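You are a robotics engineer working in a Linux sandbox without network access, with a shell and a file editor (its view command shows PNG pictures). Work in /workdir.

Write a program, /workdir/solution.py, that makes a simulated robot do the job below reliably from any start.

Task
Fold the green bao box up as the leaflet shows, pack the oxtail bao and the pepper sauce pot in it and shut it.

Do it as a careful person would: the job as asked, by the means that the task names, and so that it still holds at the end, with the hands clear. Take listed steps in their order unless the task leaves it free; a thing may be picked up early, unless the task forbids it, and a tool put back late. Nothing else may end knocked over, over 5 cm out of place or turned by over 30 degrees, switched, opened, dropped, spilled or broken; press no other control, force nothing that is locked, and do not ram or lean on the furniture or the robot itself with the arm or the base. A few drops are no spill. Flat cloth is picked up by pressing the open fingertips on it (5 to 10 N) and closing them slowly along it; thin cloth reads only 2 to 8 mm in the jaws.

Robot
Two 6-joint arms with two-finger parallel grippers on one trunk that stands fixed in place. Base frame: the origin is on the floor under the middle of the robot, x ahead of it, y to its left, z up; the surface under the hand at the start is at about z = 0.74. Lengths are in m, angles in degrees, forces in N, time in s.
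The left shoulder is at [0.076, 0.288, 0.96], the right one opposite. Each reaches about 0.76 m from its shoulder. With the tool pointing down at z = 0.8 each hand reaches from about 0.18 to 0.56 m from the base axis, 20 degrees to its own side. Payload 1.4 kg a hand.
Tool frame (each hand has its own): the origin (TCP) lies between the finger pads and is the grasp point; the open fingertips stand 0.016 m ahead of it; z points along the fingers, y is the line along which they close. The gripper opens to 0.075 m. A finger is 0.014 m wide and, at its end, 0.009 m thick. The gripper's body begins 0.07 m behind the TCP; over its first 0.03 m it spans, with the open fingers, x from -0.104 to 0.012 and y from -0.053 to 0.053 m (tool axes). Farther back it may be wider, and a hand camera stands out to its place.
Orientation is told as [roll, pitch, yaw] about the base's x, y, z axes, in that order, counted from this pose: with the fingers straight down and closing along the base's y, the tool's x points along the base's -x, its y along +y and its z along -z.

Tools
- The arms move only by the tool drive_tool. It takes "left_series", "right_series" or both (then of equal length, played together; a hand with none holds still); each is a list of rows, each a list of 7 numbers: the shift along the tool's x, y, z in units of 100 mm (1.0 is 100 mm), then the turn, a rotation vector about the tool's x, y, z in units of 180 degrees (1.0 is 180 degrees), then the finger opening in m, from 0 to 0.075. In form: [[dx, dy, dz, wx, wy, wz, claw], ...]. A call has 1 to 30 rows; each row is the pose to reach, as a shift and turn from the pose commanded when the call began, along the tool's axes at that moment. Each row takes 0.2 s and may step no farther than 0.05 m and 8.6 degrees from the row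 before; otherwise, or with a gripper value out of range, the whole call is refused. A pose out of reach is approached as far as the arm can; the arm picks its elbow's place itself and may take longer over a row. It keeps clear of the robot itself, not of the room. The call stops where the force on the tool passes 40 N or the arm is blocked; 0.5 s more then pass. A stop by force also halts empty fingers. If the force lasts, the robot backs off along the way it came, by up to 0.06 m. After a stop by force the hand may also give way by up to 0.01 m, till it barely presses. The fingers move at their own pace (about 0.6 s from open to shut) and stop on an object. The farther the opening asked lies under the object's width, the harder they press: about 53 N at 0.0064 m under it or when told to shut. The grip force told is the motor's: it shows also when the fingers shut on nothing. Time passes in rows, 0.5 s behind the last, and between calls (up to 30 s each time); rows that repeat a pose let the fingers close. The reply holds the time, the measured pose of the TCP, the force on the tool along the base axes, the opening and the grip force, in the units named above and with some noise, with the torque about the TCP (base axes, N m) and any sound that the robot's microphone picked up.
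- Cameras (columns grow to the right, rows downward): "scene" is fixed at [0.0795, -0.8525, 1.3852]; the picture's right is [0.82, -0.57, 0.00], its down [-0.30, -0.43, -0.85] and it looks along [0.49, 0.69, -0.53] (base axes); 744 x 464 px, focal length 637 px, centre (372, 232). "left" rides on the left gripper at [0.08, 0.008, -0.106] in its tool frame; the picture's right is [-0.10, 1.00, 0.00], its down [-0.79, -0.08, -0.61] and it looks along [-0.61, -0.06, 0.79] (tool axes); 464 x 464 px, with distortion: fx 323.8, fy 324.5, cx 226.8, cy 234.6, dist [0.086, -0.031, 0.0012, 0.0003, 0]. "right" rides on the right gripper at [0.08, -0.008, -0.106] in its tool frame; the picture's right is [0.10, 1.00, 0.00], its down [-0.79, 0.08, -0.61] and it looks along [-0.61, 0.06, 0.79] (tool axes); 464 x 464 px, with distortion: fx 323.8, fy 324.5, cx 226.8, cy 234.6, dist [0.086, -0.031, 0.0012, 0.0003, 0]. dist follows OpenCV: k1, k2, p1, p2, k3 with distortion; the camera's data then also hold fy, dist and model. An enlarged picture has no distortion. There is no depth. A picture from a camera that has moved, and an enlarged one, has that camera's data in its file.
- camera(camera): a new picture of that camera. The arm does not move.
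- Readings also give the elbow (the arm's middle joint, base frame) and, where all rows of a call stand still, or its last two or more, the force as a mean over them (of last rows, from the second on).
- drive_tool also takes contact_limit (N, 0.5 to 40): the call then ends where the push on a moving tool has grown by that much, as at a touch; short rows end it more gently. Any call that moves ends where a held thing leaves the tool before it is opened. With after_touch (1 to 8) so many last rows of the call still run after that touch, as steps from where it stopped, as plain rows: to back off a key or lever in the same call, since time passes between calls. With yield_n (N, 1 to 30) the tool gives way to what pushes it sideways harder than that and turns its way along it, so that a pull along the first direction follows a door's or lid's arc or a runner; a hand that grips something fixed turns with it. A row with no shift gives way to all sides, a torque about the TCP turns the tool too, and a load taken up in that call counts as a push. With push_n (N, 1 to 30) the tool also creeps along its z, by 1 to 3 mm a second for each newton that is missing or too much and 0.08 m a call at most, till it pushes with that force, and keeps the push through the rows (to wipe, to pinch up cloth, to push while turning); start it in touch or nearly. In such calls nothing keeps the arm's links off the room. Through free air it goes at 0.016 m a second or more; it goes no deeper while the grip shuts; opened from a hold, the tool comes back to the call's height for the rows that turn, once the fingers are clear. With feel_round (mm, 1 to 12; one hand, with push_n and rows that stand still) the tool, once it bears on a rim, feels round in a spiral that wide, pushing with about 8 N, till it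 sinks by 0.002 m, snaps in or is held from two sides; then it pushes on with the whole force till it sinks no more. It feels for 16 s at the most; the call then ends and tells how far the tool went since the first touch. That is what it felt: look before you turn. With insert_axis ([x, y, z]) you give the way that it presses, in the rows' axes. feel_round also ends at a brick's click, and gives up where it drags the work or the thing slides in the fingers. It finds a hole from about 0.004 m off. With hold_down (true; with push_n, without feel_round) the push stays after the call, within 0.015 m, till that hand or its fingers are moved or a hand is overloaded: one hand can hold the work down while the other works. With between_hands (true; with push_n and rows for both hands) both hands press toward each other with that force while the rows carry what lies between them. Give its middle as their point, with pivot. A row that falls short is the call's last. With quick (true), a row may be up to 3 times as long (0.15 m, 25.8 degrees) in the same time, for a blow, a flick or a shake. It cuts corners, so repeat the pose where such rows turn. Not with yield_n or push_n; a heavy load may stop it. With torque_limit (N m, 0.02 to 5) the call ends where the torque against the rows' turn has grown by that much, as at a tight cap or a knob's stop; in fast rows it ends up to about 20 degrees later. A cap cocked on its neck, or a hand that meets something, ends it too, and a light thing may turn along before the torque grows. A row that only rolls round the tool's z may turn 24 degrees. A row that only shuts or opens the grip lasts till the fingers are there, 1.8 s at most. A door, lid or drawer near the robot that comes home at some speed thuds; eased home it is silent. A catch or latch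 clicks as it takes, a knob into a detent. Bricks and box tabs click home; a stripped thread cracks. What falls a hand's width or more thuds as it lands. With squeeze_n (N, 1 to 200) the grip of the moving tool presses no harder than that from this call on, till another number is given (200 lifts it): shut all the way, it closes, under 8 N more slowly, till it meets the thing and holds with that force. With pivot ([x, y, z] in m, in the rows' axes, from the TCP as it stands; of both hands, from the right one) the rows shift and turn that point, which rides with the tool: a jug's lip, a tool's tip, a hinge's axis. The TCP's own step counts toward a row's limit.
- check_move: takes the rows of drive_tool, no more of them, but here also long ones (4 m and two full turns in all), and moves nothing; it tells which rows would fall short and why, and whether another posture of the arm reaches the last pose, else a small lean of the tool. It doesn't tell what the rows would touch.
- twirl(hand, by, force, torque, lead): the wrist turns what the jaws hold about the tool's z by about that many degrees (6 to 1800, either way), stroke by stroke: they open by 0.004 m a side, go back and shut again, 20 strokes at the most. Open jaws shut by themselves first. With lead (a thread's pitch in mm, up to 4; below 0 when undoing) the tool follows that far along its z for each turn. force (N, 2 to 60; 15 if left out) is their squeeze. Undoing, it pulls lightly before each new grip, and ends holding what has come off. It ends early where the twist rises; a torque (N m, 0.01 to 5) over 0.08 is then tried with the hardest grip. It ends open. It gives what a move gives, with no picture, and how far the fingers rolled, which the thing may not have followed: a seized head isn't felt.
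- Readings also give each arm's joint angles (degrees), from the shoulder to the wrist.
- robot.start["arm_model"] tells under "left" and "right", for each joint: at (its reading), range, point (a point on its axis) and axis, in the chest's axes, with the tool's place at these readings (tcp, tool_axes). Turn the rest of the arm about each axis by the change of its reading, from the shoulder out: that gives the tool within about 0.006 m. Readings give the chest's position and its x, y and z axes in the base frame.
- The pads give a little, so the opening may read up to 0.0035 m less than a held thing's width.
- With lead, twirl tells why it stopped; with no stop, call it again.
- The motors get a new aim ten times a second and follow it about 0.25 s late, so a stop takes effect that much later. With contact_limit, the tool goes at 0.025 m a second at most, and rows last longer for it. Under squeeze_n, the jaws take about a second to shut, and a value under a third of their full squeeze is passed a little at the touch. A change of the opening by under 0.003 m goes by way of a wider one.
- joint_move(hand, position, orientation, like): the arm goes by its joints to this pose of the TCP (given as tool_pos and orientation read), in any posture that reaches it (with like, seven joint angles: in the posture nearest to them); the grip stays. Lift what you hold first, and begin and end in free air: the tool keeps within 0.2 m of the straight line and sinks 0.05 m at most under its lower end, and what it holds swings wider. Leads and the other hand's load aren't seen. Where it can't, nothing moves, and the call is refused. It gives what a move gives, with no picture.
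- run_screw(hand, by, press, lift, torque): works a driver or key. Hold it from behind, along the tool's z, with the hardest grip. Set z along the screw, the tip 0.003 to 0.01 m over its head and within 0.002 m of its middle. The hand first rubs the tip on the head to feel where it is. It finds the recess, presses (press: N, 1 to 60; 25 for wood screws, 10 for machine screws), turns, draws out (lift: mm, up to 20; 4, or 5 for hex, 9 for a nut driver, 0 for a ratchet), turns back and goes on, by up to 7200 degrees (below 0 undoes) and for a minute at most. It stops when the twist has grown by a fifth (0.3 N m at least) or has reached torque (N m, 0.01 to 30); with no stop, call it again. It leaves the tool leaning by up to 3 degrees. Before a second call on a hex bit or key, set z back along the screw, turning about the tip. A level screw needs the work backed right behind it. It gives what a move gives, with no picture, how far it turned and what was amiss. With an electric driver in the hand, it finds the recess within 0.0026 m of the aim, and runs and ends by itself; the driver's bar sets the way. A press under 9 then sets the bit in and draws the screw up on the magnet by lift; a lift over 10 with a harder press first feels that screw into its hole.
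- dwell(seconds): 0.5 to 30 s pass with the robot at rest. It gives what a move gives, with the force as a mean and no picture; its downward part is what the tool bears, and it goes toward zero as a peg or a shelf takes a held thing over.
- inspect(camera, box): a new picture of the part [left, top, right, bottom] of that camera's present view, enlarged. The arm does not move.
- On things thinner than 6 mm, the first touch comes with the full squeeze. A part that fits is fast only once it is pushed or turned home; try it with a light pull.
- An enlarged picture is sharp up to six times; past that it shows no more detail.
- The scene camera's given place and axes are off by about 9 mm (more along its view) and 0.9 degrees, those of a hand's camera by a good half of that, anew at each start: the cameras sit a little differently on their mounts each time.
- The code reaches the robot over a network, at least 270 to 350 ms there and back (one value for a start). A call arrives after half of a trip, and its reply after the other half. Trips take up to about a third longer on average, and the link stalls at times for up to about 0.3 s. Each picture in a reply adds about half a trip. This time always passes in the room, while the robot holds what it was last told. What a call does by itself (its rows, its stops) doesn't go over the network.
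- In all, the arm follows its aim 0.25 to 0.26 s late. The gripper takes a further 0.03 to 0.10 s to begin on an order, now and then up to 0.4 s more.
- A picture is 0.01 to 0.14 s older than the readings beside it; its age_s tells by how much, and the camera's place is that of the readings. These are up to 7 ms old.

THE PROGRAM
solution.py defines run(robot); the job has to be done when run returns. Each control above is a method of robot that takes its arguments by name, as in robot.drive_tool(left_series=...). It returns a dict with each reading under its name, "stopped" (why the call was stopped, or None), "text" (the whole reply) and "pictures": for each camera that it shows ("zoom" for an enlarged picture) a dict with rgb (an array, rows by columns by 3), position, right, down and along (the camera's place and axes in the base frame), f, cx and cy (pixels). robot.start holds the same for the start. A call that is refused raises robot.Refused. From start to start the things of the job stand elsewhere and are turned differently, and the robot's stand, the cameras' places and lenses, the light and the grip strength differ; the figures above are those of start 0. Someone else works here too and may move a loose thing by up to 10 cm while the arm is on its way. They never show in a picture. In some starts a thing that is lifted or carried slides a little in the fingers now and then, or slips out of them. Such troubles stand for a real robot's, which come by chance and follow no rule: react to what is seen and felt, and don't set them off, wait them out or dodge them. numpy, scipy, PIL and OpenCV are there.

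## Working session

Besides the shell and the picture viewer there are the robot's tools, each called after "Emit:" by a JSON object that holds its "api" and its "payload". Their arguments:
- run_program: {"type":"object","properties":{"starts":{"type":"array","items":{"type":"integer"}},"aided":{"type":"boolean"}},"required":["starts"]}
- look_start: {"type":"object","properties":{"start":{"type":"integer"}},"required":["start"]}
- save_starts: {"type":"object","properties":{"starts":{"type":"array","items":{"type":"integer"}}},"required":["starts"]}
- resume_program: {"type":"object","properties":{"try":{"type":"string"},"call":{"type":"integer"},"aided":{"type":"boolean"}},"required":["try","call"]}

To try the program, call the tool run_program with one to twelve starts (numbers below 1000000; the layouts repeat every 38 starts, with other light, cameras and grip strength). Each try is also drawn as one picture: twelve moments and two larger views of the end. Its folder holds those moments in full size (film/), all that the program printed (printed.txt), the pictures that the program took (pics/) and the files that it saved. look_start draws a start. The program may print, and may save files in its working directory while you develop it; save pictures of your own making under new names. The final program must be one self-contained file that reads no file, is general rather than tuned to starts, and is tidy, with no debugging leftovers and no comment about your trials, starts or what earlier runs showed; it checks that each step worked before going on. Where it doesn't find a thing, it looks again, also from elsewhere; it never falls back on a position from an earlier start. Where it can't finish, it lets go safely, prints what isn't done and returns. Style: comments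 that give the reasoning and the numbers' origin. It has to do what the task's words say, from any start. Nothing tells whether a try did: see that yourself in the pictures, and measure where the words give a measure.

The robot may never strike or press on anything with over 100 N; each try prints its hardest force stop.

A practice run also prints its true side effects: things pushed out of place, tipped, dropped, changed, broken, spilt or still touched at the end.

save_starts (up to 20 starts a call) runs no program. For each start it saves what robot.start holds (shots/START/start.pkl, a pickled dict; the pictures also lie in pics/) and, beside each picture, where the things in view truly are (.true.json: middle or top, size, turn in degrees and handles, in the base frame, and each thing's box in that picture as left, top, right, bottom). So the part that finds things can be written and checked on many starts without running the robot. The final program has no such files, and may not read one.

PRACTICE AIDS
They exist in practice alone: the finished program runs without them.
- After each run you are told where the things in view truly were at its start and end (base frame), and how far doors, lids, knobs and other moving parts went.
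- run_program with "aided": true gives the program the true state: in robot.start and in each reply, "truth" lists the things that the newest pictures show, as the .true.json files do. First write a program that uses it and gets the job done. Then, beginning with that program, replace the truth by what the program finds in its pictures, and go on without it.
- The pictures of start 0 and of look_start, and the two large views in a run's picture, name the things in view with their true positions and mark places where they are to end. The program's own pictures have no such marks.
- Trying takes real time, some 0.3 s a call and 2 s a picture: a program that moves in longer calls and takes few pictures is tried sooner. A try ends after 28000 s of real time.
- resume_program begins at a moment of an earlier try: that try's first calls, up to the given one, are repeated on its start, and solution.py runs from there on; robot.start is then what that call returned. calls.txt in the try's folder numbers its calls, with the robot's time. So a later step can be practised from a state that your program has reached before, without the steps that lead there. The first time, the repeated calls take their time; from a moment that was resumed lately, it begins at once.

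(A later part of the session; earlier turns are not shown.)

View /workdir/v/a.png

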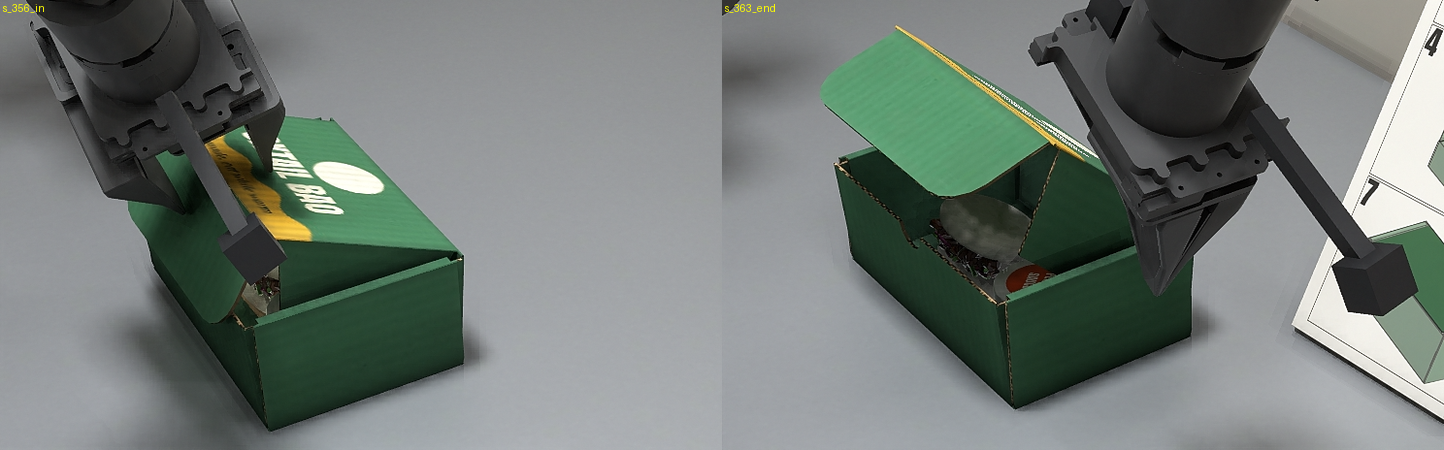

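```bash
cd /workdir && wc -l src/*.py
```

```text
  189 src/arm.py
   70 src/base.py
   78 src/calib.py
   92 src/dev.py
   19 src/e1.py
   23 src/e2.py
   16 src/e3.py
   18 src/e4.py
   26 src/e5.py
   28 src/e6.py
   32 src/e7.py
   23 src/e_cal.py
   19 src/e_tip.py
  114 src/ears.py
   20 src/f1.py
    8 src/f2.py
   32 src/f3.py
   26 src/f4.py
   65 src/fold.py
   35 src/g1.py
   14 src/g2.py
   30 src/g3.py
   13 src/g4.py
   28 src/g5.py
   84 src/lid.py
  124 src/model.py
   43 src/move.py
   11 src/see0.py
   59 src/sides.py
   25 src/vision0.py
   50 src/walls.py
 1414 total
```

```bash
cd /workdir && cat src/base.py src/model.py
```

```text
import numpy as np
import cv2
from scipy.spatial.transform import Rotation

TABLE = 0.74
DOWN = np.diag([-1.0, 1.0, -1.0])


def rot(vec):
    """Rotation matrix of a rotation vector in radians."""
    return cv2.Rodrigues(np.asarray(vec, float).reshape(3, 1))[0]


def rotvec(R):
    return Rotation.from_matrix(R).as_rotvec()


def rx(deg):
    return rot([np.radians(deg), 0, 0])


def ry(deg):
    return rot([0, np.radians(deg), 0])


def rz(deg):
    return rot([0, 0, np.radians(deg)])


def pose(R=None, p=(0, 0, 0)):
    T = np.eye(4)
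    if R is not None:
        T[:3, :3] = R
    T[:3, 3] = p
    return T


def inv(T):
    return pose(T[:3, :3].T, -T[:3, :3].T @ T[:3, 3])


def apply(T, P):
    return np.asarray(P, float) @ T[:3, :3].T + T[:3, 3]


def about(point, vec):
    """The motion that turns by a rotation vector about an axis through a point."""
    R = rot(vec)
    return pose(R, np.asarray(point) - R @ point)


def blend(A, B, s):
    R = rot(s * rotvec(B[:3, :3] @ A[:3, :3].T)) @ A[:3, :3]
    return pose(R, (1 - s) * A[:3, 3] + s * B[:3, 3])


def gap(A, B):
    """Distance (m) and angle (degrees) between two poses."""
    return (np.linalg.norm(A[:3, 3] - B[:3, 3]),
            np.degrees(np.linalg.norm(rotvec(A[:3, :3] @ B[:3, :3].T))))


def unit(v):
    v = np.asarray(v, float)
    return v / np.linalg.norm(v)


def read_pose(reply, side):
    R = Rotation.from_euler("xyz", reply[side + "_orientation"], degrees=True).as_matrix()
    return pose(R @ DOWN, reply[side + "_tool_pos"])
# The blank, in mm, in the box's frame: origin in the middle of the floor, x toward the lid,
# y to the left, z up from the card's mid-plane. Measured on a rectified picture of the blank.
CARD = 0.0016


def blank_panels():
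    """name -> (parent, a point of the crease, the axis that folds it up, outline)."""
    def whole(half):
        return half + [(x, -y) for x, y in reversed(half)]

    notch = [(-111.3, 0.1), (-112.8, 5.5), (-116.8, 9.5), (-122.3, 11)]
    panels = {
        "floor": (None, (0, 0), (0, 1), whole([(-56, 90.7), (56, 90.7)])),
        "front": ("floor", (-56, 0), (0, 1), whole(notch + [(-122.3, 88.6), (-56, 88.6)])),
        "back": ("floor", (56, 0), (0, -1), whole([(56, 88.6), (122.9, 88.6)])),
        "lid": ("back", (122.9, 0), (0, -1), whole([(122.9, 82.5), (232.4, 82.5)])),
        "tuck": ("lid", (232.4, 0), (0, -1), whole(
            [(232.4, 78.2), (271.8, 78.2), (280.2, 76.6), (287.3, 71.8), (292.1, 64.7), (293.8, 56.3)])),
    }
    ear = [(58.5, 88.6), (58.5, 136), (62.5, 139.8), (105.3, 139.8), (119.3, 115), (121, 88.6)]
    wing = [(125, 82.5), (126.2, 91.5), (129.8, 101.5), (136.2, 111.3), (145.2, 121), (156.8, 130.9),
            (170.5, 140.8), (206.3, 140.8), (227.5, 82.5)]
    for side, s in (("left", 1), ("right", -1)):
        for name, parent, y, outline in (
                ("front ear", "front", 88.6, [(-x, y) for x, y in ear]),
                ("back ear", "back", 88.6, ear),
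                ("outer", "floor", 90.7, [(-56.6, 90.7), (-56.6, 157.7), (56.6, 157.7), (56.6, 90.7)]),
                ("top", side + " outer", 157.7, [(-53.5, 157.7), (-53.4, 162.5), (53.4, 162.5), (53.5, 157.7)]),
                ("inner", side + " top", 162.5, [(-53.4, 162.5), (-50.6, 227.4), (50.6, 227.4), (53.4, 162.5)]),
                ("wing", "lid", 82.5, wing)):
            panels[side + " " + name] = (parent, (0, s * y), (s, 0), [(x, s * y) for x, y in outline])
    return {n: (parent, np.r_[p, 0] / 1000, np.r_[a, 0.0], np.array(o, float) / 1000)
            for n, (parent, p, a, o) in panels.items()}


PANELS = blank_panels()
NAMES = list(PANELS)


def panel_frames(folds):
    """Where each panel's flat coordinates go, in the box's frame, at these crease angles."""
    frames = {}
    for name, (parent, point, axis, _) in PANELS.items():
        frames[name] = np.eye(4) if parent is None else (
            frames[parent] @ about(point, axis * np.radians(folds.get(name, 0.0))))
    return frames


def inside(outline, P):
    """Which of the points P lie within a polygon."""
    a, b = outline[:, None], np.roll(outline, -1, 0)[:, None]
    dy = np.where(b[..., 1] == a[..., 1], 1e-12, b[..., 1] - a[..., 1])
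    crossing = a[..., 0] + (P[:, 1] - a[..., 1]) / dy * (b[..., 0] - a[..., 0])
    return (((a[..., 1] > P[:, 1]) != (b[..., 1] > P[:, 1])) & (P[:, 0] < crossing)).sum(0) % 2 == 1


def rim_samples(step=0.004):
    """Points along all panel edges: panel number, point and outward normal, flat."""
    index, points, normals = [], [], []
    for i, name in enumerate(NAMES):
        outline = PANELS[name][3]
        turn = np.sign(cv2.contourArea(outline.astype(np.float32), True))
        for a, b in zip(outline, np.roll(outline, -1, 0)):
            length = np.linalg.norm(b - a)
            n = int(round(length / step))
            for k in range(n):
                index.append(i)
                points.append(np.r_[a + (b - a) * (k + 0.5) / n, 0])
                normals.append(np.array([b[1] - a[1], a[0] - b[0], 0]) * turn / length)
    return np.array(index), np.array(points), np.array(normals)


RIM_PANEL, RIM_POINT, RIM_NORMAL = rim_samples()


def first_hit(frames, eye, P):
    """Along the rays from eye through P: share of the way to the first panel, and its number."""
    nearest, which = np.full(len(P), np.inf), np.full(len(P), -1)
    for i, name in enumerate(NAMES):
        back = inv(frames[name])
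        e, Q = apply(back, eye), apply(back, P)
        t = e[2] / np.where(np.abs(e[2] - Q[:, 2]) < 1e-9, 1e-9, e[2] - Q[:, 2])
        hit = (t > 0) & (t < nearest) & inside(PANELS[name][3], (e + t[:, None] * (Q - e))[:, :2])
        nearest[hit], which[hit] = t[hit], i
    return nearest, which


class View:
    """A picture with its camera's data. Pixel centres lie at whole numbers."""

    def __init__(self, picture):
        self.rgb = np.ascontiguousarray(picture["rgb"])
        R = Rotation.from_matrix(np.array([picture[k] for k in ("right", "down", "along")]).T)
        self.told = pose(R.as_matrix(), picture["position"])
        self.f = np.array([picture["f"], picture.get("fy", picture["f"])])
        self.centre = np.array([picture["cx"], picture["cy"]]) - 0.5
        self.dist = np.array(picture.get("dist", np.zeros(5)), float)
        image = self.rgb.astype(np.float32)
        self.light = image.mean(2)
        self.green = image[..., 1] - 0.5 * (image[..., 0] + image[..., 2])
        self.blocked = np.zeros(self.light.shape, np.float32)

    def pixels(self, P):
        """Pixels of points in the camera's axes."""
        z = np.maximum(P[..., 2], 1e-3)
        x, y = np.clip(P[..., 0] / z, -1.2, 1.2), np.clip(P[..., 1] / z, -1.2, 1.2)
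        k1, k2, p1, p2, k3 = self.dist
        r2 = x * x + y * y
        k = 1 + r2 * (k1 + r2 * (k2 + r2 * k3))
        return np.stack([x * k + 2 * p1 * x * y + p2 * (r2 + 2 * x * x),
                         y * k + p1 * (r2 + 2 * y * y) + 2 * p2 * x * y], -1) * self.f + self.centre

    def rays(self, uv):
        """Directions, in the camera's axes and with z = 1, that these pixels look along."""
        uv = np.asarray(uv, float)
        P = np.concatenate([(uv - self.centre) / self.f, np.ones(uv.shape[:-1] + (1,))], -1)
        for _ in range(6 if self.dist.any() else 0):
            P[..., :2] += (uv - self.pixels(P)) / self.f
        return P

    def sample(self, image, uv, outside=np.nan):
        uv = uv.astype(np.float32)
        return cv2.remap(image, uv[..., 0], uv[..., 1], cv2.INTER_LINEAR,
                         borderMode=cv2.BORDER_CONSTANT, borderValue=outside)
```

```bash
cd /workdir && cat src/arm.py src/calib.py
```

```text
SIDES = ("left", "right")
TIP = 0.016          # the fingertips lie this far ahead of the TCP
OPEN = 0.075
STIFFNESS = np.array([80, 80, 80, 12, 12, 10.0])     # N m per radian, from pressing on the table
FRICTION = np.radians([0.17, 0.33, 0.30, 0.20, 0.25, 0.25])     # how far a moving joint trails


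class Failure(Exception):
    """A step could not be done; the text says which."""


class Aim:
    """A true tool pose, with the opening and a force that the tool's point `at` is to exert there."""

    def __init__(self, target, grip=None, push=(0, 0, 0), at=(0, 0, TIP)):
        self.target, self.grip, self.push, self.at = target, grip, np.array(push, float), at


class Arm:
    """One arm: its kinematics, and how its true pose differs from the pose that it reads."""

    def __init__(self, start, side):
        model = start["arm_model"][side]
        self.side = side
        self.used = [i for i, (low, high) in enumerate(model["range"]) if high > low]
        chest = pose(np.array(start["chest axes"], float).T, start["chest position"])
        self.zero = np.radians(model["at"])[self.used]
        self.limits = np.radians(model["range"])[self.used]
        self.points = apply(chest, np.array(model["point"])[self.used])
        self.axes = np.array([unit(chest[:3, :3] @ model["axis"][i]) for i in self.used])
        axes = Rotation.from_matrix(np.array(model["tool_axes"], float).T).as_matrix()
        self.tool = chest @ pose(axes, model["tcp"])
        self.told_mount = inv(read_pose(start, side)) @ View(start["pictures"][side]).told
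        self.mount = self.told_mount
        self.error = np.zeros((3, 6))      # per joint: offset, give under load, play
        self.sag = np.zeros(6)             # what weight leaves between command and reading
        self.way = np.zeros(6)             # the way that each joint last went, from -1 to 1
        self.update(start)
        self.command = self.read
        self.grip = min(self.width, OPEN)

    def update(self, reply):
        self.read = read_pose(reply, self.side)
        self.q = np.radians(reply[self.side + "_joint angles"])[self.used]
        self.width = reply[self.side + "_grip_width"]
        self.force = np.array(reply.get(self.side + "_mean force", reply[self.side + "_force"]))

    def forward(self, q):
        """The tool's pose, and each joint's point and axis, at joint angles q."""
        R, t = np.eye(3), np.zeros(3)
        points, axes = np.empty((6, 3)), np.empty((6, 3))
        for j, (p, a, angle) in enumerate(zip(self.points, self.axes, q - self.zero)):
            points[j], axes[j] = R @ p + t, R @ a
            R = R @ rot(a * angle)
            t = points[j] - R @ p
        return pose(R, t) @ self.tool, points, axes

    def inverse(self, target, q):
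        q = np.array(q, float)
        for _ in range(40):
            T, points, axes = self.forward(q)
            miss = np.r_[target[:3, 3] - T[:3, 3], rotvec(target[:3, :3] @ T[:3, :3].T)]
            if np.abs(miss).max() < 1e-4:
                break
            J = np.vstack([np.cross(axes, T[:3, 3] - points).T, axes.T])
            step = np.linalg.solve(J.T @ J + 1e-5 * np.eye(6), J.T @ miss)
            q += step * min(1.0, 0.4 / np.abs(step).max())
        return q

    def margin(self, target):
        """How many degrees the tightest joint has left at this pose; below 0 it is out of reach."""
        q = self.inverse(target, self.zero)
        if gap(self.forward(q)[0], target)[0] > 0.001:
            return -90.0
        return np.degrees(min((q - self.limits[:, 0]).min(), (self.limits[:, 1] - q).min()))

    def loads(self, q):
        """What each kind of joint error scales with: 1, gravity's torque, and its sign."""
        T, p, axes = self.forward(q)
        middles = np.array([p[1], (p[1] + p[2]) / 2, (p[2] + p[3]) / 2, (p[3] + p[4]) / 2, p[5],
                            apply(T, [-0.04, 0, -0.09])])
        weights = np.outer([0, 1.4, 1.0, 0.45, 0.4, 0.7], [0, 0, -9.81])     # rough link masses
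        torque = np.array([np.cross(middles[j:] - p[j], weights[j:]).sum(0) @ axes[j] for j in range(6)])
        return np.array([np.ones(6), torque / 5, np.tanh(torque / 0.1)])

    def correction(self, q):
        """The motion that takes the pose as read to the true pose."""
        return self.forward(q + (self.error * self.loads(q)).sum(0))[0] @ inv(self.forward(q)[0])

    @property
    def sign(self):
        return 1 if self.side == "left" else -1

    @property
    def pose(self):
        return self.correction(self.q) @ self.read

    @property
    def camera(self):
        return self.pose @ self.mount

    def joints(self, target, q):
        """The joint angles to be read when the tool truly is at the target."""
        for _ in range(2):
            q = self.inverse(inv(self.correction(q)) @ target, q)
        return q

    def commands(self, aims):
        """The (pose, opening) to command for each aim: soft joints need a lead to move and to push."""
        q, last, grip, result = self.inverse(self.read, self.q), self.pose, self.grip, []
        for aim in aims:
            for share in (0.75, 1.0):
                before, q = q, self.joints(blend(last, aim.target, share), q)
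                self.way = np.clip(self.way + (q - before) / FRICTION, -1, 1)
            T, points, axes = self.forward(q)
            lead = np.cross(axes, apply(T, aim.at) - points) @ aim.push / STIFFNESS
            last, grip = aim.target, grip if aim.grip is None else aim.grip
            result.append((self.forward(q + lead + self.sag + self.way * FRICTION)[0], grip))
        return result


class Rig:
    """Both arms, moved by true poses in the base frame."""

    def __init__(self, robot):
        self.robot = robot
        self.arms = {side: Arm(robot.start, side) for side in SIDES}
        self.left, self.right = self.arms["left"], self.arms["right"]
        self.heard = ""

    def note(self, reply):
        self.reply = reply
        for arm in self.arms.values():
            arm.update(reply)

    def play(self, paths, step=0.03, turn=8.0, hold=0, **options):
        """Run {arm: [(commanded pose, opening), ...]}; the arms pass their waypoints together."""
        rows = {arm: [] for arm in paths}
        last = {arm: (arm.command, arm.grip) for arm in paths}
        for k in range(max(map(len, paths.values()))):
            aims = {arm: path[min(k, len(path) - 1)] for arm, path in paths.items()}
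            spans = [np.array(gap(last[arm][0], aims[arm][0])) / [step, turn] for arm in paths]
            count = max(1, int(np.ceil(np.max(spans) - 1e-6)))
            for arm in paths:
                (A, a), (B, b) = last[arm], aims[arm]
                rows[arm] += [(blend(A, B, s), a + s * (b - a)) for s in np.arange(1, count + 1) / count]
            last = aims
        for arm in paths:
            rows[arm] += [last[arm]] * hold
        for first in range(0, len(rows[arm]), 30):
            series = {}
            for arm in paths:
                shifts = [(inv(arm.command) @ T, grip) for T, grip in rows[arm][first:first + 30]]
                series[arm.side + "_series"] = [
                    np.r_[D[:3, 3] * 10, rotvec(D[:3, :3]) / np.pi, np.clip(grip, 0, OPEN)].tolist()
                    for D, grip in shifts]
            reply = self.robot.drive_tool(**series, **options)
            self.note(reply)
            for arm in paths:
                arm.command, arm.grip = rows[arm][first:first + 30][-1]
                if reply["stopped"]:
                    arm.command = arm.read
            if reply["stopped"]:
                if "left the tool" in reply["stopped"]:
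                    return self.play({arm: path[-1:] for arm, path in paths.items()}, step, turn, hold, **options)
                if "contact_limit" in options:
                    return False
                raise Failure("a move was stopped: " + reply["stopped"])
            if any("out of reach" in key for key in reply):
                raise Failure("a pose was out of reach")
        return True

    def move(self, paths, **options):
        """Like play, with a true pose or an Aim, or a list of them, for each arm."""
        commanded = {}
        for arm, path in paths.items():
            path = path if isinstance(path, list) else [path]
            commanded[arm] = arm.commands([p if isinstance(p, Aim) else Aim(p) for p in path])
        return self.play(commanded, **options)

    def settle(self, paths, **options):
        """Move through free air, then take up what the soft joints left short."""
        self.move(paths, hold=1, **options)
        for arm in paths:
            lag = arm.inverse(arm.command, arm.q) - arm.inverse(arm.read, arm.q) - arm.way * FRICTION
            arm.sag += 0.7 * (np.clip(lag, -0.04, 0.04) - arm.sag)

    def look(self, camera):
        return View(self.robot.camera(camera=camera)["pictures"][camera])
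def find_tip(light, guess):
    """The pixel of a fingertip's end, in a picture in which the finger is the darkest thing."""
    x0, y0 = np.round(guess).astype(int) - 36
    patch = cv2.resize(light[y0:y0 + 72, x0:x0 + 72], None, fx=4, fy=4, interpolation=cv2.INTER_CUBIC)
    level = 0.5 * (np.percentile(patch, 4) + np.percentile(patch[:100], 20))
    labels = cv2.connectedComponents((patch < level).astype(np.uint8))[1]
    foot = labels[-1][labels[-1] > 0]
    if not len(foot):
        return None
    rows, cols = np.nonzero(labels == np.bincount(foot).argmax())
    top = rows.min()
    if top == 0:
        return None
    return np.array([x0 + (cols[np.abs(rows - top - 10) <= 4].mean() + 0.5) / 4, y0 + top / 4]) - 0.5


def hand(tip, yaw=0.0, pitch=0.0, roll=0.0, at=(0, 0, TIP)):
    """The tool pose that puts the tool's point `at` on `tip`."""
    R = rz(yaw) @ ry(pitch) @ rx(roll) @ DOWN
    return pose(R, np.asarray(tip, float) - R @ at)


def calibrate(rig, box, shots):
    """Fit joint errors, camera mounts and the blank's place to the camera poses that the blank shows."""
    data = {}
    for arm in rig.arms.values():
        own = [s for s in shots if s["arm"] is arm]
        view, width = own[0]["view"], own[0]["width"]
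        ends = np.array([[0.006, s * (width / 2 + 0.001), 0.0142] for s in (-1, 1)])
        light = np.median([s["view"].light for s in own], 0).astype(np.float32)
        tips = [find_tip(light, guess) for guess in view.pixels(apply(inv(arm.told_mount), ends))]
        data[arm] = own, view, ends, np.array(tips), [(arm.loads(s["q"]), inv(arm.forward(s["q"])[0]) @ s["read"]) for s in own]
    spread = np.r_[[0.005] * 3, [0.01] * 3, np.radians([0.7, 0.7, 0.7, 2, 1, 2]),
                   np.radians([1e-3, 0.3, 1, 1, 1, 1e-3]), np.radians([1e-3, 0.3, 0.1, 0.25, 0.25, 0.25])]
    spread = np.r_[0.02, 0.02, 0.05, spread, spread]

    def unpack(x):
        for arm, own in zip(data, x[3:].reshape(2, -1)):
            arm.mount = arm.told_mount @ pose(rot(own[3:6]), own[:3])
            arm.error = own[6:].reshape(3, 6)
        return pose(rot([0, 0, x[2]]) @ box[:3, :3], box[:3, 3] + [x[0], x[1], 0])

    def misses(x):
        place, result = unpack(x), [x / spread]
        for arm, (own, view, ends, tips, known) in data.items():
            result.append((view.pixels(apply(inv(arm.mount), ends)) - tips).ravel() / 0.4)
            for shot, (loads, tool) in zip(own, known):
                T = arm.forward(shot["q"] + (arm.error * loads).sum(0))[0] @ tool
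                seen = place @ shot["camera"] @ inv(arm.mount)
                result += [(seen[:3, 3] - T[:3, 3]) / 0.0007, rotvec(seen[:3, :3] @ T[:3, :3].T) / 0.003]
        return np.concatenate(result)

    fit = least_squares(misses, np.zeros(len(spread)), x_scale=spread, loss="soft_l1", f_scale=2, max_nfev=12)
    L('calib', fit.cost, fit.nfev, np.round(fit.x[:3], 4))
    for arm in data: L(arm.side, np.round(arm.mount[:3, 3] * 1000, 1), np.round(np.degrees(arm.error), 2))
    L('rms', np.sqrt(np.mean(fit.fun[len(spread):] ** 2)), 'max', np.abs(fit.fun[len(spread):]).max())
    return unpack(fit.x)


def survey(rig, box):
    shots = []
    for arm, s in ((rig.left, 1), (rig.right, -1)):
        other = rig.right if arm is rig.left else rig.left
        rig.move({other: Aim(hand([0.27, -s * 0.4, 0.92]), OPEN)}, step=0.045)
        for x, y, h, yaw, pitch, roll in (
                (0.0, 0.10, 0.12, 0, 0, -15), (0.0, 0.06, 0.11, -50, 0, 0), (0.02, 0.07, 0.09, -90, -15, 10),
                (0.06, 0.05, 0.10, -90, -20, -25), (0.0, 0.0, 0.10, -40, -15, -25), (0.0, 0.02, 0.10, 0, -25, 0),
                (0.04, 0.02, 0.12, 0, -5, -40), (0.0, 0.10, 0.10, 45, 0, 0), (0.06, 0.10, 0.08, 0, 10, -20)):
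            T = hand(box[:3, 3] + [x - 0.03, s * y, h], s * yaw, pitch, s * roll)
            if arm.margin(T) < 4:
                L('skip', arm.side, x, y, yaw, pitch, roll)
                continue
            rig.move({arm: Aim(T, OPEN)}, step=0.045, hold=2)
            view = rig.look(arm.side)
            camera, count = fit_flat(view, inv(box) @ arm.camera)
            L(arm.side, count)
            shots.append(dict(arm=arm, view=view, camera=camera, q=arm.q, read=arm.read, width=arm.width))
    return calibrate(rig, box, shots)
```

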